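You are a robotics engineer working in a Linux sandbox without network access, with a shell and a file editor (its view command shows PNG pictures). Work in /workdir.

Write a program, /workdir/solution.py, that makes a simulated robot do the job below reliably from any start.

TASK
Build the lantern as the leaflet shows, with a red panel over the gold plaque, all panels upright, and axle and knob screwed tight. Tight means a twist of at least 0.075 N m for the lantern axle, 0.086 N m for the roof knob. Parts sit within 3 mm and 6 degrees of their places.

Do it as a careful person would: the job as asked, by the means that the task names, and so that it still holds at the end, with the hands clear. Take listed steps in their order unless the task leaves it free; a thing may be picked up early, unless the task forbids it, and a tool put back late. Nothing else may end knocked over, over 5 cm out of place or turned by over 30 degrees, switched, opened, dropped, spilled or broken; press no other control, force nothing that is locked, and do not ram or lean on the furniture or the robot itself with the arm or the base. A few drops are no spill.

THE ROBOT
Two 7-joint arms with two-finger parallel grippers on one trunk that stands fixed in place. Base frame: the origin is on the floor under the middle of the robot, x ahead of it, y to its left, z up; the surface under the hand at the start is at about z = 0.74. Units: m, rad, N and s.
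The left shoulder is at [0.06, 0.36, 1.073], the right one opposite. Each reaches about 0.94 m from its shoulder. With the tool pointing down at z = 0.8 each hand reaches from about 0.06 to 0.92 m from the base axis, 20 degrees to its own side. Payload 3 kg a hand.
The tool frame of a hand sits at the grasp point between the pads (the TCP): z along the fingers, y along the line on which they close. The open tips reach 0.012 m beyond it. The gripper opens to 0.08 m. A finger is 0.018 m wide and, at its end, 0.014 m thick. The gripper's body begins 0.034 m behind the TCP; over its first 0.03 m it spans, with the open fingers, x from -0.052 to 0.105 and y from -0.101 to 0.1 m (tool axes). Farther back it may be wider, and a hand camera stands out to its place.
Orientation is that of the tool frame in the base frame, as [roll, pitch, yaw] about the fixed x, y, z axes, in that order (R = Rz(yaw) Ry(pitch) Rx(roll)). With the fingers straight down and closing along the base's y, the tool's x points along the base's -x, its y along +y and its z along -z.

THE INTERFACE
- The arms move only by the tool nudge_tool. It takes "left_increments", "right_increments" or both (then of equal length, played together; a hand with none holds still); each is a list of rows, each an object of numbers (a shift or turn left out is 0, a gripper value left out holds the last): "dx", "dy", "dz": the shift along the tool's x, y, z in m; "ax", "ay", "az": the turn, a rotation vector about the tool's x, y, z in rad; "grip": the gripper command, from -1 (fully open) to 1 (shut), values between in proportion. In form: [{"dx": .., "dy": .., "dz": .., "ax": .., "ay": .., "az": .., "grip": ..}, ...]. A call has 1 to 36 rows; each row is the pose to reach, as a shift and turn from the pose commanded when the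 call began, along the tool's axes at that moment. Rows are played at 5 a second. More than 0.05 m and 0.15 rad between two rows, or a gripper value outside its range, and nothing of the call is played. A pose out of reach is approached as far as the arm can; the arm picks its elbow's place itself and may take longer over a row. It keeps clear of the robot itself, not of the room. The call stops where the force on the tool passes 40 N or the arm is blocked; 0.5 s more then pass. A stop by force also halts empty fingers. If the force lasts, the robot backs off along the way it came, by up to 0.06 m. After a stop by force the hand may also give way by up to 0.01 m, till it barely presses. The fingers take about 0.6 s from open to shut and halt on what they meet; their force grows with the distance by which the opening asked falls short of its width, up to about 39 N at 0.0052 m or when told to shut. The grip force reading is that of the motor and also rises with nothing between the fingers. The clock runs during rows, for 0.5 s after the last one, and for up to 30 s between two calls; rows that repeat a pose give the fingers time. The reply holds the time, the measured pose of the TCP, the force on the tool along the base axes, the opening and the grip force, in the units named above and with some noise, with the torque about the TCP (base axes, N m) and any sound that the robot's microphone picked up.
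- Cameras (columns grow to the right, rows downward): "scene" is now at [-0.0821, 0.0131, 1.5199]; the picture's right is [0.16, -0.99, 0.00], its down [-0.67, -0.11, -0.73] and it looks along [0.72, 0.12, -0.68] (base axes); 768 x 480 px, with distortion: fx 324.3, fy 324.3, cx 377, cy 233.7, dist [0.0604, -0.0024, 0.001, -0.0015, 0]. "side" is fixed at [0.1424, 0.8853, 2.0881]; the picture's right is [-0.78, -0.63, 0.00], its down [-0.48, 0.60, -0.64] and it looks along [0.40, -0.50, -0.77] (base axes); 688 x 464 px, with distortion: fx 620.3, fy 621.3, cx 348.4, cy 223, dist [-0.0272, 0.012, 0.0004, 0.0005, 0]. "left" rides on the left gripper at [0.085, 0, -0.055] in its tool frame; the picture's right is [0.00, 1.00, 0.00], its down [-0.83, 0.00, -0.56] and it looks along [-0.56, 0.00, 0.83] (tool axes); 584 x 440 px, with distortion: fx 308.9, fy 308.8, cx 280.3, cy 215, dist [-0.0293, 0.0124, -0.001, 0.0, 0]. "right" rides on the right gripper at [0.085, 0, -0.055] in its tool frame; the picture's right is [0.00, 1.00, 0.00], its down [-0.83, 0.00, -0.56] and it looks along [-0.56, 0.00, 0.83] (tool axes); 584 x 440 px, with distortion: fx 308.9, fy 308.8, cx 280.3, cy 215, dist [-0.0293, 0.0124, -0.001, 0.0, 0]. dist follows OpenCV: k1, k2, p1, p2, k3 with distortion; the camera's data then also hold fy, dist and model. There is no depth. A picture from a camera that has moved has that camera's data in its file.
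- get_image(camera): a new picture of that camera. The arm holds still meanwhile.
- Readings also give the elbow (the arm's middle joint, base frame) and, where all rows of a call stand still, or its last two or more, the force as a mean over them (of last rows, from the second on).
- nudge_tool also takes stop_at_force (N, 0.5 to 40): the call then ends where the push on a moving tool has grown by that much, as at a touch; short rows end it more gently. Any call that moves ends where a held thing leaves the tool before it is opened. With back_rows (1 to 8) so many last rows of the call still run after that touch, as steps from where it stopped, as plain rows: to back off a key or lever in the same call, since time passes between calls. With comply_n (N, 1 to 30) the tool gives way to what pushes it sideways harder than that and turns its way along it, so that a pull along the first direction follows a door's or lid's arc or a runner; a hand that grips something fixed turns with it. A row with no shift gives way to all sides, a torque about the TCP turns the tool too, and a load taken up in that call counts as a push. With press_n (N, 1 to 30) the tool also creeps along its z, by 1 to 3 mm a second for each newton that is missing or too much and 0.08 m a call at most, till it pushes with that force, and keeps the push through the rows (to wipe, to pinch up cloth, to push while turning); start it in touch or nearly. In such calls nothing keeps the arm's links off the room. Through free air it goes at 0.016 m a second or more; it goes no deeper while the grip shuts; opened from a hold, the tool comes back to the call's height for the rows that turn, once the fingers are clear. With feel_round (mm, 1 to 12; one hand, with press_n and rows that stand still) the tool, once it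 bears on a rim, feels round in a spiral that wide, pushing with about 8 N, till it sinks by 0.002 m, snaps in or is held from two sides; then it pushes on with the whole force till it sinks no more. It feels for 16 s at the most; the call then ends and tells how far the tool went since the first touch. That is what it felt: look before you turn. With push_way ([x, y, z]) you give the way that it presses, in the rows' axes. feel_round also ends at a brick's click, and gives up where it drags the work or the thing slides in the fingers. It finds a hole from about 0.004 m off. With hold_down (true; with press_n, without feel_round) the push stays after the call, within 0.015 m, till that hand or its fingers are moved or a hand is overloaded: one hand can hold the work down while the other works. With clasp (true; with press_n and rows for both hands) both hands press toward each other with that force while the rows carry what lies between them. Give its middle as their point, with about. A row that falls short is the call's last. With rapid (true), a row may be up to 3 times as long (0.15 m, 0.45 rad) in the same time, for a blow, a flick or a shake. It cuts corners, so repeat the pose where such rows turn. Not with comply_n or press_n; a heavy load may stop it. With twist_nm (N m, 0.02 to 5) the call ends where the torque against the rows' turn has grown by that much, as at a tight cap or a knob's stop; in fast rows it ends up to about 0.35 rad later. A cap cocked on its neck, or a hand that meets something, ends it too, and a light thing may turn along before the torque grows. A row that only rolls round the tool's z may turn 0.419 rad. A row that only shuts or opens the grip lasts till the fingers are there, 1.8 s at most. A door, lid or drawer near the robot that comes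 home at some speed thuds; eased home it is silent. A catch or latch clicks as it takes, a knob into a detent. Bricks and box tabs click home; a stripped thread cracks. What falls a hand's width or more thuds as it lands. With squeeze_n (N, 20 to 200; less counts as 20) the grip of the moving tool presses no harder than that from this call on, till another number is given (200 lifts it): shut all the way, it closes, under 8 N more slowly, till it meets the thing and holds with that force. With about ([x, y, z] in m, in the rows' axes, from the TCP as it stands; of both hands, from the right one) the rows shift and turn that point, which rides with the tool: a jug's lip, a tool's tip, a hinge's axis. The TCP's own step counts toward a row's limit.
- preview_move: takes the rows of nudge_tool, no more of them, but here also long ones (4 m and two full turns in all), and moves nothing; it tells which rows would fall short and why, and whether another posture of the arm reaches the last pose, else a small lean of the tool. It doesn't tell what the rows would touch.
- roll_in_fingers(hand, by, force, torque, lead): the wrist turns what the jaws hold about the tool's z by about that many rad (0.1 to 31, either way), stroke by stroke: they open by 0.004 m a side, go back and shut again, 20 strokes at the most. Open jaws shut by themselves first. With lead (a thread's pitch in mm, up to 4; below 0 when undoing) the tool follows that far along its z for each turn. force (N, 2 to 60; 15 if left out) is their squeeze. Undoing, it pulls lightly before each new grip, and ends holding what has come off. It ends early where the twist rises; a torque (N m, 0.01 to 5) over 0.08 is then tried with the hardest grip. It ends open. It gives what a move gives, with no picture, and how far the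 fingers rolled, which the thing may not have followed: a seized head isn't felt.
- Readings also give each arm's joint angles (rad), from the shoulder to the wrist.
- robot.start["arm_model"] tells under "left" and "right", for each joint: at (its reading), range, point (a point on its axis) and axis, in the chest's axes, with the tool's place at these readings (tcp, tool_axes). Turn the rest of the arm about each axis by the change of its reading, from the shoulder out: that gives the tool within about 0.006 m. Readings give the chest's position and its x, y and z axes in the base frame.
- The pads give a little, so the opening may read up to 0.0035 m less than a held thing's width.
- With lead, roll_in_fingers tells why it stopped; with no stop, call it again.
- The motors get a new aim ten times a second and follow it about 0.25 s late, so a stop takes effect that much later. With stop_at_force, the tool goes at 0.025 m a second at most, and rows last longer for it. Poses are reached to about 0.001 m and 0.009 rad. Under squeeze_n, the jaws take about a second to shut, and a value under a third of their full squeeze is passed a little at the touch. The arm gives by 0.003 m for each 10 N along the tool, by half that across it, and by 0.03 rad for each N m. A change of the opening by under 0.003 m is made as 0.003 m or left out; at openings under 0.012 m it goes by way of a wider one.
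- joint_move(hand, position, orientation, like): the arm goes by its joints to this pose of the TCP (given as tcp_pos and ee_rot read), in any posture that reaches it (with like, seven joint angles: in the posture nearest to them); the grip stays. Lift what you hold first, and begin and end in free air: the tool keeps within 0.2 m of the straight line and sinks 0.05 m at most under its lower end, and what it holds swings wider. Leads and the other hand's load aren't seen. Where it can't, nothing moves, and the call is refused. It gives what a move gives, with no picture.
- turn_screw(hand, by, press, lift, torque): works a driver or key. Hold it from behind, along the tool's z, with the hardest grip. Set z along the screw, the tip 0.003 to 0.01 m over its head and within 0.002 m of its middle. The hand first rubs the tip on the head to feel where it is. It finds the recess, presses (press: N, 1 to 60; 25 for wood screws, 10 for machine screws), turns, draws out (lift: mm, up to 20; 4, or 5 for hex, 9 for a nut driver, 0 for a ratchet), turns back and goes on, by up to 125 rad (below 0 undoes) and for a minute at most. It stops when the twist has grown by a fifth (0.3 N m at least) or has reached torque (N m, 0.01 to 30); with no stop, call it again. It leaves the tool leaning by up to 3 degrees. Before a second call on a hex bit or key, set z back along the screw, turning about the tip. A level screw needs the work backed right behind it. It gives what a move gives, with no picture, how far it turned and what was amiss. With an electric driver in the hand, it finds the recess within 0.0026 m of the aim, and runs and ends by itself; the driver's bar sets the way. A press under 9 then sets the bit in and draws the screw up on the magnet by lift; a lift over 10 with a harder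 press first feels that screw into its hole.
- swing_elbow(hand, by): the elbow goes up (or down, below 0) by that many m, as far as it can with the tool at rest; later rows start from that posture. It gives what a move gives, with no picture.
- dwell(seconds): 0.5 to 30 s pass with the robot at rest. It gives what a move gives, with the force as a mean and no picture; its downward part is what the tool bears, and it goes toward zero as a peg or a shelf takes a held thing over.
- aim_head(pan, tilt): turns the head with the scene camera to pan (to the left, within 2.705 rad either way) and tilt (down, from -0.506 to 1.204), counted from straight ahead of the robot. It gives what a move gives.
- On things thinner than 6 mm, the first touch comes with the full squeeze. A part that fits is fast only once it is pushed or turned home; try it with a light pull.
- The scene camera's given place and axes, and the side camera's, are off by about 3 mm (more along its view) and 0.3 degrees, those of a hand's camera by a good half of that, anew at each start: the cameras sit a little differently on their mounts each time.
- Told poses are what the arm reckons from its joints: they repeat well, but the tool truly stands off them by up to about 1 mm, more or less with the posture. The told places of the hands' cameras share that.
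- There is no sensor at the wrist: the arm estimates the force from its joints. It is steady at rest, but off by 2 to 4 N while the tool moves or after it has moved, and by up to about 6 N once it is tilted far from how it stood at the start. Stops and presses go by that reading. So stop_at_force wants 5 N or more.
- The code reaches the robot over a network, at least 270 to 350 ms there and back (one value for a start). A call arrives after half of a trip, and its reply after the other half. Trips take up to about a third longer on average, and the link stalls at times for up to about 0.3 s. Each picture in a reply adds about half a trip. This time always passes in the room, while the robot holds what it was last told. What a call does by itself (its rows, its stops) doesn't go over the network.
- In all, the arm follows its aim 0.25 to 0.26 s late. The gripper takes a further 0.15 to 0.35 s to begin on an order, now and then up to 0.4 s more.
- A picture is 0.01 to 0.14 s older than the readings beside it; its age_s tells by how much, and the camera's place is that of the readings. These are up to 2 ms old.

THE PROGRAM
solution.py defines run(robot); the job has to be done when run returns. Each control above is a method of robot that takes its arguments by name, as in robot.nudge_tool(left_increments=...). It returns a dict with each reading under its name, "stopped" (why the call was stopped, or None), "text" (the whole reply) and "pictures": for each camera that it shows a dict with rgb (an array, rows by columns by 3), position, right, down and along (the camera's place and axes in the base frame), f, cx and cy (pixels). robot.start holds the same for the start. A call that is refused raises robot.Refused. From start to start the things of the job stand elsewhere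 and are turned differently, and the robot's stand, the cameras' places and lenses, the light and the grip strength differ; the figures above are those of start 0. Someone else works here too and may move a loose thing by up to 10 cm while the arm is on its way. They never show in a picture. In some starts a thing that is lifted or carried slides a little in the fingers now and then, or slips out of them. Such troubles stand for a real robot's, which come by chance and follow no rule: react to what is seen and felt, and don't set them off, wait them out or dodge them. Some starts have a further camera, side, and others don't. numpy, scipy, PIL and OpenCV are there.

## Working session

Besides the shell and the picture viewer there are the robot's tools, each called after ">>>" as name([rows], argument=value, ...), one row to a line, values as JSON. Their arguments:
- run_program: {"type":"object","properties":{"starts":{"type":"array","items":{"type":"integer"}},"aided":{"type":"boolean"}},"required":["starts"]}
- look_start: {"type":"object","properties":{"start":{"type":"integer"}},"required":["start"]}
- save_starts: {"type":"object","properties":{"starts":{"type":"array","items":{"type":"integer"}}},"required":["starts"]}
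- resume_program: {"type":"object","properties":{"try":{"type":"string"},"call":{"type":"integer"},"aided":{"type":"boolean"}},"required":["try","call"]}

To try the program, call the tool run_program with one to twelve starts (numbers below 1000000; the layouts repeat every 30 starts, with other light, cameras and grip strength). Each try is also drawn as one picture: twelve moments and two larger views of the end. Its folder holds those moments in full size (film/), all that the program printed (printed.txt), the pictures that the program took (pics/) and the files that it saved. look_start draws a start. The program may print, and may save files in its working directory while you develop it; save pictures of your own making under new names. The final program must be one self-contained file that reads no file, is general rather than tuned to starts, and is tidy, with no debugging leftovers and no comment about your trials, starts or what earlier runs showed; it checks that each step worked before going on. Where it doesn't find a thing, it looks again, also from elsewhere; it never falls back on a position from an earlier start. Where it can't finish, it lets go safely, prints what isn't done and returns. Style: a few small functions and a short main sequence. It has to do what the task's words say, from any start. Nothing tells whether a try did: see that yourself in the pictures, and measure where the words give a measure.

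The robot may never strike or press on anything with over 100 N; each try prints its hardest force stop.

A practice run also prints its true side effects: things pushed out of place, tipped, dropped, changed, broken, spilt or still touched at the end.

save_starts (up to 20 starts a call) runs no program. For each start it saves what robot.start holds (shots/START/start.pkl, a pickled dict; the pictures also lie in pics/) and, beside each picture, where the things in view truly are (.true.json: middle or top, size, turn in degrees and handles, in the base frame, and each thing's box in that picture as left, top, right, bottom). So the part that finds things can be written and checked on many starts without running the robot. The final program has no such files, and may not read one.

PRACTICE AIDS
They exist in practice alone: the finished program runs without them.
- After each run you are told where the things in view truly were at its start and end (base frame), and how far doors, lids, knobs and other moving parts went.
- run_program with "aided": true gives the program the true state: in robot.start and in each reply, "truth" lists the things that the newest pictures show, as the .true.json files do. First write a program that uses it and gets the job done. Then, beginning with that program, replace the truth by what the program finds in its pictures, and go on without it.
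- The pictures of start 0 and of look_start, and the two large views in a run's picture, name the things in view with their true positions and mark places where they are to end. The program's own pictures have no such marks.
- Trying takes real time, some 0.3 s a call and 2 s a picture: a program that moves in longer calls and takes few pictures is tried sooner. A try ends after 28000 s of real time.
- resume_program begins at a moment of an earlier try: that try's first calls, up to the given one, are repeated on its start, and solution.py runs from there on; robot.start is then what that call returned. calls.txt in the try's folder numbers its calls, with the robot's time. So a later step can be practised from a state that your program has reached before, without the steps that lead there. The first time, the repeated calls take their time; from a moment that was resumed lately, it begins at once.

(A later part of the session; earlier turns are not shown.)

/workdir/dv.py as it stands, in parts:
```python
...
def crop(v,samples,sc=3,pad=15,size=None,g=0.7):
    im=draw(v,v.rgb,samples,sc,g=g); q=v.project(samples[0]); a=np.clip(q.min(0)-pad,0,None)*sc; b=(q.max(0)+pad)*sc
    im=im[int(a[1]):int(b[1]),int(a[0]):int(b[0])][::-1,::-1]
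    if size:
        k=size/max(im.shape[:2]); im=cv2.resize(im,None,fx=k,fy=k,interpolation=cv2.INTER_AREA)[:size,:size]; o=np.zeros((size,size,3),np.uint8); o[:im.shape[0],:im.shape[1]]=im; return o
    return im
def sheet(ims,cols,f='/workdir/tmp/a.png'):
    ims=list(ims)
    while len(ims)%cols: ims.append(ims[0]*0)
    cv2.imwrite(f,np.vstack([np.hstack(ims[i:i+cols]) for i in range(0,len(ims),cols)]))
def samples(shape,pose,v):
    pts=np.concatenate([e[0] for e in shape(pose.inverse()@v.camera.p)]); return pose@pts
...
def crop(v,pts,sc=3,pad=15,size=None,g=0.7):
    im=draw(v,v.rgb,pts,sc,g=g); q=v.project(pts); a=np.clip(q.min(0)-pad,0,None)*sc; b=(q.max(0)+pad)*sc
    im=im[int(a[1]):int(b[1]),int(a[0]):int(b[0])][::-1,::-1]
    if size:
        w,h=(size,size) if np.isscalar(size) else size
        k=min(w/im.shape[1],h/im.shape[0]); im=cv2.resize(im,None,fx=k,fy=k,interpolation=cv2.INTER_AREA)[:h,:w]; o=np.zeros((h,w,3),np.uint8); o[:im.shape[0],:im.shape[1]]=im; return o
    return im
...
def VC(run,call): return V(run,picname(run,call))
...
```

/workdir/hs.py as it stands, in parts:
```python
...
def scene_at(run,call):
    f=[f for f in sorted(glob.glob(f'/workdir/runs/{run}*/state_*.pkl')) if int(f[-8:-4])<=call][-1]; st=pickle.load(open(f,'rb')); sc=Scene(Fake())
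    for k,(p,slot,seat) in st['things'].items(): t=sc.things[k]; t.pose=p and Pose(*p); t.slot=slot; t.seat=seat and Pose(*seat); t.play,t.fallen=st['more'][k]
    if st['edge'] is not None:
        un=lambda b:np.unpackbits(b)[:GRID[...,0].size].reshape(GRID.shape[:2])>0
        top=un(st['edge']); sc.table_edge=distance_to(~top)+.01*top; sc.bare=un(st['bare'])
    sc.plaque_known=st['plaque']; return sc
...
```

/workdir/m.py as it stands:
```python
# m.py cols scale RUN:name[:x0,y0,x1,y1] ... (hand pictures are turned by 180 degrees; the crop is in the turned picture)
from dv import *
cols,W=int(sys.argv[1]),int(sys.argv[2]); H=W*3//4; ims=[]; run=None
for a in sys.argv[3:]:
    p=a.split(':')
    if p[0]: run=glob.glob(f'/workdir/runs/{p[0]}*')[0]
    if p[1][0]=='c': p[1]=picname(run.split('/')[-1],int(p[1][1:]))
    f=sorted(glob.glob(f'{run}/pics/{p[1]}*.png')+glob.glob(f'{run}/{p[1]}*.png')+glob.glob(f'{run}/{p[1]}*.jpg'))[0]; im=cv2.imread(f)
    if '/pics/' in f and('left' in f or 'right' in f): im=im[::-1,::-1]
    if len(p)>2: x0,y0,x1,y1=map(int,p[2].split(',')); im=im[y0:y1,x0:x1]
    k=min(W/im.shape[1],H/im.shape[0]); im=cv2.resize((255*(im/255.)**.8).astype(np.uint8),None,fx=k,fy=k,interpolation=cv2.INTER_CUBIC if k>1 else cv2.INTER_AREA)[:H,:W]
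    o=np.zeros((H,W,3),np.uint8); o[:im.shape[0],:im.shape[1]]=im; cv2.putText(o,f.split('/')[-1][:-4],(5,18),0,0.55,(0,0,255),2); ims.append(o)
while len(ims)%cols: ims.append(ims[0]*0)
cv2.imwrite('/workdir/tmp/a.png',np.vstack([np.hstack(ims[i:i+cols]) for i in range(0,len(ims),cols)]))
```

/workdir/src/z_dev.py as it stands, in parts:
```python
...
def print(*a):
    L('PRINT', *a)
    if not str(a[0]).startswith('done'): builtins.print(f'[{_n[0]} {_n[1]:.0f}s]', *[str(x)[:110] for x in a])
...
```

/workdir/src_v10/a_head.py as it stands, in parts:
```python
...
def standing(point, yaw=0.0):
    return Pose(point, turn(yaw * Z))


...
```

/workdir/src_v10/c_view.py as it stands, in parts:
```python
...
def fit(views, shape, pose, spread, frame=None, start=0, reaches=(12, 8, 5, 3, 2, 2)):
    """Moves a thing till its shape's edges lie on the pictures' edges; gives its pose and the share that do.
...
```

>>> run_program(starts=[183,185,189,194])

```text
start 183: the program ran to its end; ended at 1408 s after 517 calls; force stops 0; side effects: none; picture: runs/033_start183/film.png
truly, at the start (base frame, m): lantern base middle [0.763, 0.045, 0.759], turned -82.0 degrees; ring lamp middle [0.52, 0.074, 0.75], turned 161.0 degrees; carp drum middle [0.545, -0.133, 0.775], turned 34.0 degrees; grooved post middle [0.515, 0.476, 0.817], turned 4.0 degrees; grooved post middle [0.52, 0.401, 0.817], turned 4.0 degrees; grooved post middle [0.524, 0.326, 0.817], turned 4.0 degrees; grooved post middle [0.581, 0.48, 0.817], turned 4.0 degrees; grooved post middle [0.586, 0.405, 0.817], turned 4.0 degrees; grooved post middle [0.59, 0.33, 0.817], turned 4.0 degrees; red silk panel middle [0.678, -0.164, 0.809], turned -88.0 degrees; yellow silk panel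 middle [0.681, -0.274, 0.809], turned -88.0 degrees; red silk panel middle [0.73, -0.162, 0.809], turned -88.0 degrees; yellow silk panel middle [0.733, -0.272, 0.809], turned -88.0 degrees; red silk panel middle [0.782, -0.161, 0.809], turned -88.0 degrees; yellow silk panel middle [0.78, -0.271, 0.809], turned -88.0 degrees; lantern roof middle [0.795, 0.408, 0.767], turned 118.0 degrees
truly, at the end (base frame, m): lantern base middle [0.62, 0.015, 0.759], turned -95.0 degrees; ring lamp middle [0.624, 0.015, 0.774], turned -174.0 degrees; carp drum middle [0.624, 0.014, 0.839], turned 43.0 degrees; grooved post middle [0.556, 0.064, 0.819], turned -95.0 degrees; grooved post middle [0.547, -0.021, 0.819], turned -36.0 degrees; grooved post middle [0.617, -0.07, 0.819], turned -96.0 degrees; grooved post middle [0.694, -0.035, 0.819], turned -35.0 degrees; grooved post middle [0.702, 0.05, 0.819], turned 25.0 degrees; grooved post middle [0.632, 0.099, 0.819], turned -35.0 degrees; red silk panel middle [0.552, 0.022, 0.825], turned -95.0 degrees; yellow silk panel middle [0.684, -0.274, 0.809], turned -88.0 degrees; red silk panel middle [0.655, -0.053, 0.825], turned -156.0 degrees; yellow silk panel middle [0.582, -0.045, 0.825], turned -36.0 degrees; red silk panel middle [0.667, 0.074, 0.825], turned -35.0 degrees; yellow silk panel middle [0.781, -0.271, 0.809], turned -88.0 degrees; lantern roof middle [0.795, 0.408, 0.767], turned 118.0 degrees
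[239 671s] trouble: the yellow panel 1 isn't seen where it was
[291 802s] trouble: the yellow panel 2 isn't seen in its place
[324 888s] trouble: no hand gets at the yellow panel 2
[361 989s] trouble: no hand gets at the yellow panel 2
[400 1092s] trouble: no hand gets at the yellow panel 2
[437 1190s] trouble: no hand gets at the yellow panel 2
[474 1289s] trouble: no hand gets at the yellow panel 2
[511 1388s] trouble: no hand gets at the yellow panel 2
[511 1388s] Stopped: no success in 8 tries. Not done: yellow panel on side 2, yellow panel on side 4, yellow panel on side 6, roof, knob
end at call 517 time 1407.6

start 185: the program ran to its end; ended at 1590 s after 592 calls; force stops 1, the hardest at 40 N; side effects: none; picture: runs/033_start185/film.png
truly, at the start (base frame, m): lantern base middle [0.75, 0.134, 0.759], turned -85.0 degrees; ring lamp middle [0.772, -0.116, 0.75], turned 67.0 degrees; carp drum middle [0.585, 0.071, 0.775], turned 154.0 degrees; grooved post middle [0.583, 0.55, 0.817], turned -4.0 degrees; grooved post middle [0.578, 0.475, 0.817], turned -4.0 degrees; grooved post middle [0.573, 0.4, 0.817], turned -4.0 degrees; grooved post middle [0.649, 0.545, 0.817], turned -4.0 degrees; grooved post middle [0.644, 0.47, 0.817], turned -4.0 degrees; grooved post middle [0.639, 0.395, 0.817], turned -4.0 degrees; red silk panel middle [0.567, -0.055, 0.809], turned -85.0 degrees; yellow silk panel middle [0.577, -0.165, 0.809], turned -85.0 degrees; red silk panel middle [0.619, -0.051, 0.809], turned -85.0 degrees; yellow silk panel middle [0.629, -0.16, 0.809], turned -85.0 degrees; red silk panel middle [0.671, -0.046, 0.809], turned -85.0 degrees; yellow silk panel middle [0.675, -0.156, 0.809], turned -85.0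 degrees; lantern roof middle [0.855, 0.448, 0.767], turned -132.0 degrees
truly, at the end (base frame, m): lantern base middle [0.534, 0.121, 0.759], turned -112.0 degrees; ring lamp middle [0.539, 0.118, 0.774], turned -47.0 degrees; carp drum middle [0.538, 0.118, 0.839], turned 178.0 degrees; grooved post middle [0.454, 0.107, 0.82], turned -52.0 degrees; grooved post middle [0.486, 0.186, 0.82], turned 9.0 degrees; grooved post middle [0.57, 0.198, 0.819], turned 69.0 degrees; grooved post middle [0.623, 0.131, 0.819], turned 8.0 degrees; grooved post middle [0.591, 0.052, 0.819], turned -52.0 degrees; grooved post middle [0.507, 0.04, 0.819], turned -112.0 degrees; red silk panel middle [0.566, -0.055, 0.809], turned -86.0 degrees; yellow silk panel middle [0.574, -0.164, 0.809], turned -86.0 degrees; red silk panel middle [0.617, -0.051, 0.809], turned -86.0 degrees; yellow silk panel middle [0.626, -0.16, 0.809], turned -86.0 degrees; red silk panel middle [0.669, -0.047, 0.809], turned -86.0 degrees; yellow silk panel middle [0.668, -0.157, 0.809], turned -86.0 degrees; lantern roof middle [0.855, 0.448, 0.767], turned -132.0 degrees
[27 62s] trouble: the knob has slipped out of the fingers
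[128 430s] trouble: the right hand stopped in row 1 (right hand): the force on the tool passed its limit at 40 N (the readings are
[189 580s] trouble: the post 1 has slipped out of the fingers
[334 940s] trouble: the post 1 doesn't go in
[354 985s] trouble: the left hand met something on its way to the red panel 1
[388 1069s] trouble: no hand gets at the red panel 1
[422 1155s] trouble: no hand gets at the red panel 1
[449 1224s] trouble: no hand gets at the red panel 1
[485 1314s] trouble: no hand gets at the red panel 1
[519 1401s] trouble: no hand gets at the red panel 1
[556 1494s] trouble: no hand gets at the red panel 1
[590 1580s] trouble: no hand gets at the red panel 1
[590 1580s] Stopped: no success in 8 tries. Not done: red panel on side 1, red panel on side 3, red panel on side 5, yellow panel on side 2, yellow panel on side 4,
end at call 592 time 1589.9

start 189: the program ran to its end; ended at 1661 s after 627 calls; force stops 0; side effects: none; picture: runs/033_start189/film.png
truly, at the start (base frame, m): lantern base middle [0.766, -0.077, 0.759], turned 169.0 degrees; ring lamp middle [0.562, -0.071, 0.75], turned 18.0 degrees; carp drum middle [0.562, -0.22, 0.775], turned -144.0 degrees; grooved post middle [0.506, 0.294, 0.817], turned 3.0 degrees; grooved post middle [0.511, 0.219, 0.817], turned 3.0 degrees; grooved post middle [0.515, 0.145, 0.817], turned 3.0 degrees; grooved post middle [0.572, 0.298, 0.817], turned 3.0 degrees; grooved post middle [0.577, 0.223, 0.817], turned 3.0 degrees; grooved post middle [0.581, 0.149, 0.817], turned 3.0 degrees; red silk panel middle [0.643, -0.318, 0.809], turned -86.0 degrees; yellow silk panel middle [0.652, -0.427, 0.809], turned -86.0 degrees; red silk panel middle [0.695, -0.314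, 0.809], turned -86.0 degrees; yellow silk panel middle [0.704, -0.423, 0.809], turned -86.0 degrees; red silk panel middle [0.747, -0.31, 0.809], turned -86.0 degrees; yellow silk panel middle [0.75, -0.42, 0.809], turned -86.0 degrees; lantern roof middle [0.831, 0.268, 0.767], turned -148.0 degrees
truly, at the end (base frame, m): lantern base middle [0.575, -0.084, 0.759], turned 157.0 degrees; ring lamp middle [0.574, -0.088, 0.774], turned 10.0 degrees; carp drum middle [0.574, -0.088, 0.839], turned -107.0 degrees; grooved post middle [0.642, -0.031, 0.82], turned 37.0 degrees; grooved post middle [0.563, 0.001, 0.82], turned -22.0 degrees; grooved post middle [0.494, -0.054, 0.82], turned 38.0 degrees; grooved post middle [0.504, -0.138, 0.82], turned -23.0 degrees; grooved post middle [0.595, -0.186, 0.822], turned 37.0 degrees; grooved post middle [0.663, -0.135, 0.823], turned -20.0 degrees; red silk panel middle [0.602, -0.014, 0.826], turned -21.0 degrees; yellow silk panel middle [0.526, -0.028, 0.826], turned 39.0 degrees; red silk panel middle [0.499, -0.096, 0.826], turned -84.0 degrees; yellow silk panel middle [0.548, -0.158, 0.832], turned -33.0 degrees; red silk panel middle [0.63, -0.162, 0.828], turned -144.0 degrees; yellow silk panel middle [0.65, -0.084, 0.831], turned -82.0 degrees; lantern roof middle [0.573, -0.088, 0.915], turned 93.0 degrees
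[40 108s] trouble: the knob has slipped out of the fingers
[346 927s] trouble: the lantern isn't seen where it was
[391 1040s] trouble: the roof isn't seen in its place
[438 1169s] trouble: the roof isn't seen in its place
[485 1289s] trouble: the roof isn't seen in its place
[532 1414s] trouble: the roof isn't seen in its place
[567 1511s] trouble: the roof has slipped out of the fingers
[587 1547s] trouble: can't find the base
[606 1594s] trouble: can't find the base
[625 1640s] trouble: can't find the base
[625 1640s] Stopped: no success in 8 tries. Not done: roof, knob
end at call 627 time 1660.8

start 194: the program ran to its end; ended at 1335 s after 426 calls; force stops 0; side effects: none; picture: runs/033_start194/film.png
truly, at the start (base frame, m): lantern base middle [0.86, -0.012, 0.759], turned -89.0 degrees; ring lamp middle [0.654, -0.029, 0.75], turned -131.0 degrees; carp drum middle [0.562, -0.057, 0.775], turned 120.0 degrees; grooved post middle [0.566, 0.486, 0.817], turned -3.0 degrees; grooved post middle [0.562, 0.411, 0.817], turned -3.0 degrees; grooved post middle [0.558, 0.336, 0.817], turned -3.0 degrees; grooved post middle [0.632, 0.482, 0.817], turned -3.0 degrees; grooved post middle [0.628, 0.407, 0.817], turned -3.0 degrees; grooved post middle [0.624, 0.332, 0.817], turned -3.0 degrees; red silk panel middle [0.61, -0.231, 0.809], turned -73.0 degrees; yellow silk panel middle [0.643, -0.336, 0.809], turned -73.0 degrees; red silk panel middle [0.66, -0.216, 0.809], turned -73.0 degrees; yellow silk panel middle [0.692, -0.321, 0.809], turned -73.0 degrees; red silk panel middle [0.709, -0.201, 0.809], turned -73.0 degrees; yellow silk panel middle [0.737, -0.307, 0.809], turned -73.0 degrees; lantern roof middle [0.81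, 0.305, 0.767], turned -175.0 degrees
truly, at the end (base frame, m): lantern base middle [0.625, -0.004, 0.759], turned -119.0 degrees; ring lamp middle [0.629, -0.006, 0.774], turned -131.0 degrees; carp drum middle [0.629, -0.007, 0.839], turned 106.0 degrees; grooved post middle [0.588, -0.08, 0.819], turned -120.0 degrees; grooved post middle [0.544, -0.007, 0.819], turned -59.0 degrees; grooved post middle [0.586, 0.067, 0.819], turned 1.0 degrees; grooved post middle [0.671, 0.068, 0.819], turned 61.0 degrees; grooved post middle [0.714, -0.005, 0.819], turned 1.0 degrees; grooved post middle [0.673, -0.079, 0.819], turned -59.0 degrees; red silk panel middle [0.566, 0.029, 0.825], turned -120.0 degrees; yellow silk panel middle [0.567, -0.044, 0.825], turned -60.0 degrees; red silk panel middle [0.629, -0.08, 0.825], turned -179.0 degrees; yellow silk panel middle [0.693, -0.043, 0.825], turned 61.0 degrees; red silk panel middle [0.693, 0.032, 0.825], turned -59.0 degrees; yellow silk panel middle [0.629, 0.067, 0.825], turned 1.0 degrees; lantern roof middle [0.629, -0.006, 0.907], turned -179.0 degrees
[234 726s] trouble: the post 6 doesn't go in
end at call 426 time 1335.0
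```

```bash
cd /workdir; W=230 ./l 033_start183 225 330 . | cut -c1-230 | grep -v "search\|fit st block\|fit st comb" | head -150
```

```text
[225 641s] nudge r 1 [.7887 -.1608 .8614] F [.6 -1.2 -.6] o .023 .0 q [.1 1 .3 1.1 -.3 1.1 -1.2]
[226 642s] nudge r 1 {squeeze_n: 200} [.7887 -.161 .8615] F [.8 -1.2 -.4] o .0051 25.0 q [.1 1 .3 1.1 -.3 1.1 -1.2]
[227 649s] nudge r 29 [.6663 .0733 1.0231] F [-.9 -1.6 .0] o .0051 24.1 q [.3 .8 .5 1.1 -.4 1.3 -1.7]
[228 649s] fit see_held panel [.6674 .0731 .9093] d [-.2 -.1 .4] [-2 0 9] share .64
[228 649s] fit see_held panel [.6676 .0731 .9093] d [-.1 -.1 .4] [-2 -1 9] share .64
[228 649s] fit see_lantern <lambda> [.6271 .0139 .74] d [2.7 .3 0] [0 0 3] share .56
[229 651s] nudge r 1 [.6682 .0741 1.0061] F [.1 -1.4 -1.8] o .0051 24.9 q [.3 .8 .5 1.2 -.4 1.3 -1.7]
[230 652s] nudge r 1 [.6693 .0743 1.0061] F [-.2 -1.0 -2.0] o .0051 25.0 q [.3 .8 .5 1.2 -.4 1.3 -1.7]
[231 658s] nudge r 25 {sf: 8} [.6689 .0744 .9221] F [-.2 -3.0 -1.1] o .0051 24.9 q [.3 .8 .5 1.3 -.4 1.1 -1.7]
[232 659s] nudge r 1 [.6691 .0745 .9222] F [.7 -1.5 -.9] o .0211 .0 q [.3 .9 .5 1.3 -.4 1.1 -1.7]
[233 661s] nudge r 2 [.6681 .0741 .992] F [-.3 -1.3 -1.5] o .0211 .1 q [.3 .8 .5 1.2 -.4 1.2 -1.7]
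[234 663s] nudge r 5 [.6697 .0749 .9747] F [.0 -3.2 -1.3] o .0499 .0 q [.3 .8 .5 1.2 -.4 1.2 -1.7]
[236 667s] nudge r 14 [.6677 .074 .9754] F [-.3 -2.2 -2.2] o .0499 .1 q [.4 .7 .3 1.2 -.2 1.2 -.2]
[237 667s] fit height_over_seat panel_top [.6692 .0739 .7617] d [-.3 -.5 -1.3] [0 0 2] share .80
[237 667s] fit height_over_seat panel_top [.6693 .0741 .7691] d [-.2 -.2 -1.9] [0 0 2] share .74
[237 667s] fit height_over_seat panel_top [.6693 .0741 .7692] d [-.2 -.2 -9.8] [0 0 1] share .74
[237 667s] fit height_over_seat panel_top [.6697 .0747 .7866] d [.2 .3 -1.4] [0 0 -3] share .47
[237 667s] fit height_over_seat panel_top [.67 .0751 .7967] d [.5 .7 -.3] [0 0 1] share .27
[237 667s] PRINT done: red panel on side 5
[237 667s] plan yellow panel 1 right [0 0 .113] .005 twists 1.47 1.99 stretch .536 .526 cost 1.0 2.7 lean .00 [.5847 -.0466 .8095] .0s
[237 667s] > take yellow panel 1 right
[238 671s] nudge r 12 [.6773 -.2757 .9173] F [.2 -2.5 -1.7] o .023 .1 q [-.1 .4 .2 1.9 -.1 .8 -1.4]
[239 671s] fit st panel [.6681 -.2765 .7481] d [-9.8 -.8 .1] [-3 67 -13] share .24
[239 671s] fit st panel [.6842 -.2745 .7481] d [6.3 1.2 .1] [-1 41 -3] share .38
[239 671s] PRINT trouble: the yellow panel 1 isnt seen where it was
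[239 671s] > recover
[240 673s] nudge l 1 [.418 .4992 1.1184] F [-.3 1.0 .4] o .0546 .1 q [-.2 -.5 -.2 2.5 -.1 1.2 -.3]
[241 675s] nudge l 2 [.4181 .4996 1.1685] F [1.3 .0 .7] o .0546 .0 q [-.2 -.6 -.2 2.4 -.1 1.3 -.3]
[242 676s] nudge l 5 [.4195 .5001 1.1197] F [.8 -.4 1.6] o .0546 .1 q [-.2 -.5 -.2 2.5 -.1 1.2 -.3]
[243 678s] nudge r 1 [.6773 -.2752 .9167] F [.6 -3.1 -2.3] o .0378 .1 q [-.1 .4 .2 1.9 -.1 .8 -1.4]
[244 679s] nudge r 2 [.677 -.2758 .9662] F [-.6 -2.9 -1.4] o .0378 .0 q [-.1 .3 .3 1.9 -.1 .9 -1.4]
[245 683s] nudge r 17 [.4208 -.4991 1.1218] F [-1.0 -2.3 .3] o .0378 .1 q [-.5 -.5 .1 2.5 0 1.2 -.4]
[245 683s] > survey
[246 687s] nudge l 11 [.6608 .2804 1.1206] F [1.0 2.1 -.3] o .0796 .1 q [0 .4 .1 1.3 0 1.7 .1]
[247 690s] nudge r 11 [.6597 -.1991 1.1217] F [-.6 -1.9 -.9] o .08 .1 q [-.1 .5 .4 1.3 -.1 1.8 .3]
[250 694s] nudge l 8 [.5999 .5003 1.1208] F [-.3 .4 -.6] o .0796 .1 q [-.2 .2 0 1.6 -.1 1.7 -.2]
[251 697s] nudge r 8 [.6408 -.0504 1.1205] F [-1.3 .0 -1.4] o .08 .0 q [.2 .7 .5 1 -.1 1.8 .6]
[254 702s] nudge r 14 [.6006 -.5008 1.119] F [-.9 .1 -1.2] o .08 .0 q [-.4 .2 .2 1.6 -.1 1.7 -.2]
[255 705s] nudge l 14 [.6394 .0493 1.1205] F [1.5 .3 -.6] o .0796 .0 q [.3 .6 .2 1 0 1.8 .5]
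[258 705s] fit st <lambda> [.6242 .0146 .739] d [.2 .6 -1] [1 1 -7] share .46
[258 705s] fit st <lambda> [.6243 .0146 .739] d [-2.8 .7 -1] [1 1 -7] share .46
[258 705s] fit st roof [.7947 .4072 .7398] d [2.7 1.2 -.2] [0 0 222] share .80
[258 705s] fit st roof [.7947 .4072 .7397] d [.4 0 -.3] [0 0 0] share .80
[258 705s] knob [.7757 .5973 .7522] [-.87 .49 0] share .62
[258 705s] > locate yellow panel 1
[258 705s] > hunt yellow panel 1
[258 705s] hunt [.6848 -.2716 .8113] [.03 .03 1]
[259 726s] nudge l 14 [.4168 .4988 1.1195] F [.6 .5 .6] o .0796 .0 q [-.1 -.6 -.2 2.5 -.1 1.2 -.3]
[260 729s] nudge r 11 [.6674 -.2791 .9407] F [.0 -1.3 -3.2] o .08 .1 q [-.2 .5 .4 1.8 -.2 1.2 0]
[262 733s] nudge r 14 [.6846 -.2882 .941] F [-1.3 -3.2 -3.8] o .08 .1 q [-.4 .4 .6 1.9 -.6 .9 -1.3]
[264 739s] nudge r 24 [.6759 -.2639 .9398] F [-.2 -3.2 -1.2] o .08 .0 q [-.1 .4 .3 1.9 .1 .9 1.2]
[265 740s] nudge r 2 [.6769 -.2623 .9411] F [-.6 -3.3 -.7] o .08 .0 q [-.1 .4 .3 1.9 .1 .9 1.3]
[266 740s] > hunt yellow panel 1
[266 740s] hunt [.6867 -.2731 .8087] [.05 .01 1]
[266 740s] > fit_any_way yellow panel 1
[266 740s] fit closely panel [.6821 -.2726 .7468] d [-1.3 1.5 -.5] [21 11 -10] share .43
[266 740s] fit closely panel [.6899 -.2727 .8701] d [0 -.5 0] [11 11 -5] share .45
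[266 740s] fit closely panel [.6853 -.277 .7516] d [4.5 -1.6 3.6] [-27 15 -9] share .39
[266 740s] fit closely panel [.6872 -.2736 .8748] d [6.4 1.9 3.8] [-31 14 -9] share .38
[266 740s] fit closely panel [.6821 -.2726 .7468] d [0 0 0] [0 0 0] share .44
[266 740s] fit closely panel [.6821 -.2726 .7468] d [0 0 0] [0 0 0] share .44
[266 740s] fit_any_way [.686 -.273 .8082] [.06 -.01 1] .44
[267 747s] nudge r 14 [.672 -.2765 .9426] F [-1.0 -1.7 -2.8] o .08 .0 q [-.2 .5 .4 1.7 -.2 1.2 0]
[269 752s] nudge r 14 [.6885 -.2843 .9426] F [.6 -2.1 -3.0] o .08 .0 q [-.4 .5 .6 1.9 -.6 .9 -1.3]
[271 758s] nudge r 24 [.6807 -.2597 .9424] F [-1.7 -2.6 -.6] o .08 .0 q [-.1 .4 .3 1.9 .1 .9 1.3]
[272 759s] nudge r 2 [.6806 -.258 .9425] F [-1.9 -2.1 -.7] o .08 .1 q [-.1 .4 .3 1.9 .1 .9 1.4]
[273 759s] > hunt yellow panel 1
[273 759s] hunt [.6866 -.2733 .8075] [.05 .01 1]
[273 759s] > fit_any_way yellow panel 1
[273 759s] fit closely panel [.6825 -.2725 .7466] d [-1.1 1.5 .6] [20 5 -5] share .41
[273 759s] fit closely panel [.6891 -.2728 .8695] d [-.5 -.2 .5] [8 6 -6] share .40
[273 759s] fit closely panel [.6825 -.2724 .7472] d [-.3 1.1 -2.7] [42 18 -10] share .41
[273 759s] fit closely panel [.689 -.2724 .8703] d [2.1 -2.6 -2.5] [23 19 -14] share .39
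[273 759s] fit closely panel [.6825 -.2722 .7467] d [0 .1 -.5] [-1 1 -6] share .41
[273 759s] fit closely panel [.6825 -.2722 .7467] d [0 .1 -.1] [0 0 -1] share .40
[273 759s] fit_any_way [.6858 -.2729 .8081] [.05 -.01 1] .4
[273 759s] located [.686 -.273 .8082] [.01 .06 1] axis [.06 -.01 1]
[273 759s] plan yellow panel 2 right [0 0 .113] .005 twists 1.47 1.98 stretch .590 .524 cost 3.5 2.9 lean .00 [.5815 -.0456 .8095] .0s
[273 759s] > take yellow panel 2 right
[274 769s] nudge r 25 [.7329 -.2747 .9162] F [-.8 -.3 -3.1] o .0234 .1 q [-.4 .7 .6 1.7 -.4 1 -1.2]
[275 770s] nudge r 1 [.7327 -.275 .9162] F [-1.1 -.6 -3.1] o .0234 .1 q [-.4 .7 .6 1.7 -.4 1 -1.2]
[276 770s] fit st panel [.7331 -.2729 .748] d [.3 1 0] [-2 63 4] share .53
[276 770s] fit st panel [.7331 -.2729 .7479] d [.3 1 -.1] [-2 63 4] share .53
[277 774s] nudge r 2 {sf: 10} [.7392 -.2724 .8607] F [-1.1 -1.7 -.2] o .0234 .1 q [-.3 .8 .6 1.6 -.5 1 -1.2]
[278 774s] fit st panel [.7327 -.2723 .7479] d [-.4 .6 0] [0 1 1] share .58
[278 774s] fit st panel [.7327 -.2722 .7479] d [-.4 .7 -.1] [0 1 1] share .58
[279 776s] nudge r 1 {squeeze_n: 200} [.7393 -.2724 .8608] F [-.8 -1.7 -.3] o .0051 25.4 q [-.3 .8 .6 1.6 -.5 1 -1.2]
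[280 783s] nudge r 29 [.5809 -.0457 1.0208] F [-.5 -2.2 -1.3] o .0051 25.3 q [-.4 .4 1 1.9 -.4 1.1 -1.7]
[281 783s] fit see_held panel [.5821 -.0454 .9077] d [.1 .2 -.1] [1 0 7] share .52
[281 783s] fit see_held panel [.5832 -.046 .9117] d [1.2 -.4 4] [3 -2 12] share .60
[281 783s] fit see_lantern <lambda> [.6254 .0143 .74] d [1.1 -.3 0] [0 0 -4] share .39
[282 785s] nudge r 1 [.5808 -.0456 1.0064] F [.0 -1.9 -1.0] o .0051 24.4 q [-.4 .4 1 1.9 -.4 1 -1.7]
[283 786s] nudge r 1 [.5826 -.0471 1.0053] F [-.5 -1.5 -2.5] o .0051 25.0 q [-.4 .4 1 1.9 -.4 1 -1.7]
[284 787s] nudge r 1 [.5825 -.0458 1.0066] F [-.7 -1.5 -3.4] o .0051 24.7 q [-.4 .4 1 1.9 -.4 1 -1.7]
[285 793s] nudge r 25 {sf: 8} [.5823 -.0461 .921] F [-.2 -.6 -.2] o .0051 25.1 q [-.3 .5 .9 2 -.5 .9 -1.6]
[286 794s] nudge r 1 [.5823 -.0462 .9211] F [-.1 -.8 .0] o .0211 .0 q [-.3 .5 .9 2 -.5 .9 -1.6]
[287 796s] nudge r 2 [.5827 -.0465 .9916] F [.5 -3.0 -2.8] o .0211 .1 q [-.4 .4 1 1.9 -.4 1 -1.7]
[288 798s] nudge r 5 [.5823 -.0446 .9737] F [-.8 -2.6 -1.6] o .0499 .0 q [-.3 .5 1 1.9 -.5 1 -1.7]
[290 802s] nudge r 14 [.581 -.0464 .9753] F [-.2 -2.8 .7] o .0499 .1 q [-.1 .4 .7 1.9 -.3 .9 -.2]
[291 802s] fit height_over_seat panel_top [.5802 -.0486 .7704] d [-2 -2.9 7.4] [1 -1 1] share .79
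[291 802s] fit height_over_seat panel_top [.5802 -.0486 .7704] d [-2.1 -2.9 -.6] [1 -1 1] share .79
[291 802s] fit height_over_seat panel_top [.583 -.0448 .7709] d [.7 1 -8.1] [0 0 0] share .60
[291 802s] fit height_over_seat panel_top [.5832 -.0444 .7874] d [.9 1.3 -.6] [-1 0 4] share .53
[291 802s] fit height_over_seat panel_top [.5832 -.0444 .7996] d [.9 1.3 2.6] [-1 0 1] share .49
[291 802s] PRINT trouble: the yellow panel 2 isnt seen in its place
[291 802s] > recover
[292 804s] nudge l 1 [.4175 .4989 1.1199] F [.6 2.3 -.1] o .0796 .0 q [-.1 -.6 -.2 2.5 -.1 1.2 -.3]
[293 805s] nudge l 2 [.4176 .4989 1.1698] F [.7 -.1 -.6] o .0796 .1 q [-.1 -.6 -.2 2.4 -.1 1.3 -.3]
[294 807s] nudge l 5 [.4193 .4999 1.1197] F [.5 .1 1.6] o .0796 .1 q [-.1 -.5 -.2 2.5 -.1 1.2 -.3]
[295 808s] nudge r 1 [.5811 -.0468 .9751] F [1.2 -3.0 .2] o .0651 .2 q [-.1 .4 .7 1.9 -.3 .9 -.2]
[296 810s] nudge r 2 [.5814 -.0461 1.0254] F [.2 -2.3 -3.0] o .0651 .0 q [-.1 .3 .7 1.9 -.2 1 -.3]
[297 814s] nudge r 16 [.4198 -.5006 1.119] F [1.4 -1.4 -1.6] o .0651 .0 q [-.6 -.5 .2 2.5 .1 1.2 -.5]
[297 814s] > survey
[298 817s] nudge l 11 [.6596 .28 1.1202] F [.6 2.5 -1.6] o .0796 .0 q [.1 .4 0 1.3 0 1.7 .1]
[299 821s] nudge r 11 [.6594 -.1995 1.1203] F [-.6 1.1 -1.9] o .08 .0 q [-.2 .5 .6 1.3 -.2 1.8 .4]
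[302 824s] nudge l 8 [.599 .4998 1.1205] F [-1.2 .7 .7] o .0796 .1 q [-.1 .2 -.1 1.6 -.1 1.7 -.2]
[303 827s] nudge r 8 [.6398 -.0502 1.1204] F [-.7 -2.0 -2.4] o .08 .1 q [0 .7 .7 1 -.2 1.8 .6]
[306 832s] nudge r 14 [.6013 -.4998 1.1198] F [-.2 -1.3 -1.0] o .08 .1 q [-.6 .3 .5 1.6 -.2 1.7 -.1]
[307 835s] nudge l 14 [.6433 .05 1.1196] F [1.5 1.3 .8] o .0796 .0 q [.3 .6 .2 1 .1 1.8 .5]
[310 835s] fit st <lambda> [.6241 .0146 .7389] d [.1 .6 -1.1] [0 2 4] share .44
[310 835s] fit st <lambda> [.6242 .0146 .7389] d [-1.2 .3 -1.1] [0 2 4] share .44
[310 835s] fit st roof [.7945 .4074 .7397] d [2.5 1.4 -.3] [0 0 49] share .81
[310 835s] fit st roof [.7945 .4074 .7396] d [-.2 .2 -.4] [0 0 -1] share .81
[310 835s] knob [.7754 .5971 .7522] [-.86 .51 0] share .63
[310 835s] > locate yellow panel 2
[310 835s] > hunt yellow panel 2
[310 835s] hunt [.5823 -.0447 .8259] [.1 -.07 .99]
[311 855s] nudge l 14 [.4198 .4999 1.1194] F [2.6 -.1 -.2] o .0796 .0 q [-.1 -.6 -.2 2.5 -.1 1.2 -.3]
[312 859s] nudge r 14 [.5696 -.0525 .9564] F [-.7 .3 -.5] o .08 .1 q [-.1 .5 .8 1.8 -.3 1.2 .2]
[314 864s] nudge r 15 [.5888 -.0573 .9551] F [.1 -2.5 -3.4] o .08 .0 q [-.3 .5 .9 1.9 -.7 1 -1.1]
[316 868s] nudge r 15 [.5904 -.0371 .955] F [.7 -2.4 -2.7] o .08 .0 q [-.6 .7 1.2 2 -.9 .8 -2.6]
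[317 868s] > hunt yellow panel 2
[317 868s] hunt [.587 -.0455 .825] [.02 -.03 1]
[317 868s] > fit_any_way yellow panel 2
[317 868s] fit closely panel [.5898 -.0474 .7634] d [4 -3.8 -.2] [-28 -27 11] share .36
[317 868s] fit closely panel [.589 -.0478 .8864] d [.8 -.3 -.1] [-28 -26 9] share .37
[317 868s] fit closely panel [.5812 -.0418 .7632] d [-.1 3.7 .2] [12 12 -4] share .34
[317 868s] fit closely panel [.5885 -.0476 .8862] d [7.3 -2.1 .2] [0 -11 -20] share .37
[317 868s] fit closely panel [.5898 -.0475 .7634] d [.1 -.1 0] [-1 -1 1] share .36
[317 868s] fit closely panel [.5898 -.0475 .7634] d [0 0 0] [0 0 0] share .36
[317 868s] fit_any_way [.5894 -.0476 .8249] [-.01 0 1] .36
[318 877s] nudge r 25 [.5707 -.0522 .9948] F [.6 -.9 -2.8] o .08 .0 q [-.1 .4 .8 1.8 -.3 1.2 .1]
[319 878s] nudge r 2 [.5708 -.0521 .957] F [.1 -2.0 -3.9] o .08 .0 q [-.1 .5 .7 1.8 -.3 1.2 .2]
[321 883s] nudge r 15 [.5899 -.0558 .957] F [.9 -.7 -3.9] o .08 .1 q [-.2 .5 .9 1.9 -.7 1 -1.1]
[323 888s] nudge r 15 [.5925 -.0366 .9571] F [-.3 -2.6 -1.3] o .08 .1 q [-.6 .7 1.2 2 -.9 .8 -2.6]
[324 888s] > hunt yellow panel 2
[324 888s] hunt [.5867 -.0464 .8252] [.07 -.05 1]
[324 888s] > fit_any_way yellow panel 2
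[324 888s] fit closely panel [.5913 -.0456 .7632] d [9.1 -2.3 -.7] [-29 -96 69] share .37
[324 888s] fit closely panel [.5888 -.0479 .8862] d [-2.5 1.5 -.3] [-29 -97 69] share .38
```

```bash
cd /workdir; python m.py 3 640 033_start183:c239 :c281 :c289 :c291 :c313 :c315
```

```text
(no output)
```

View /workdir/tmp/a.png

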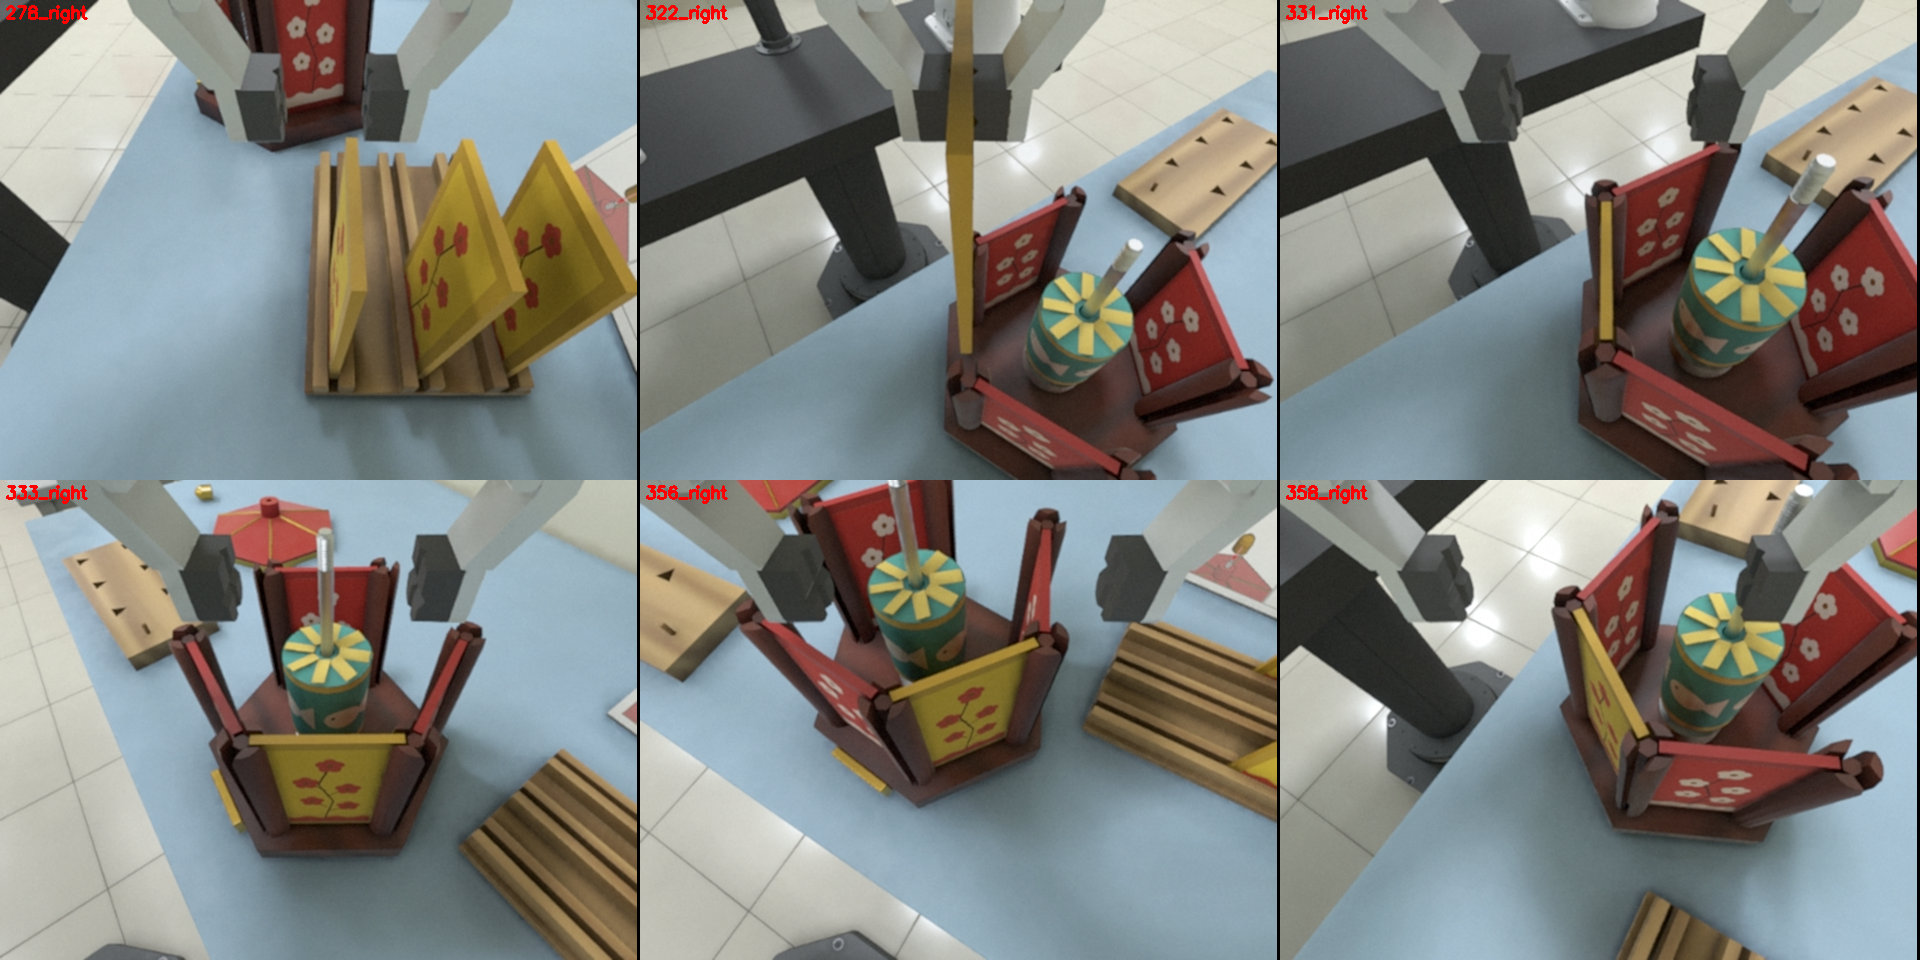

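```bash
cd /workdir; cat > t32.py <<'E'
from hs import *
run='033_start183'; sc=scene_at(run,291)
vs=[VC(run,289),VC(run,291)]
yaw=np.radians(-36); ims=[]
for p in ((.5822,-.0457,.763),(.5802,-.0486,.7704)):
    P=standing(p,yaw)
    for v in vs: ims.append(crop(v,samples(panel_top_shape,P,v),sc=5,pad=25,size=(900,600)))
    print(fit(vs,panel_top_shape,P,(.002,.002,.003,.004,.004,.02),reaches=(2,2))[1],[fit([v],panel_top_shape,P,(1e-5,)*6,reaches=(2,2))[1] for v in vs])
sheet(ims,2)
E
python t32.py
```

```text
0.5875 [np.float64(0.35), np.float64(0.0)]
0.7931636114542683 [np.float64(0.2412925033768018), np.float64(0.275)]
```

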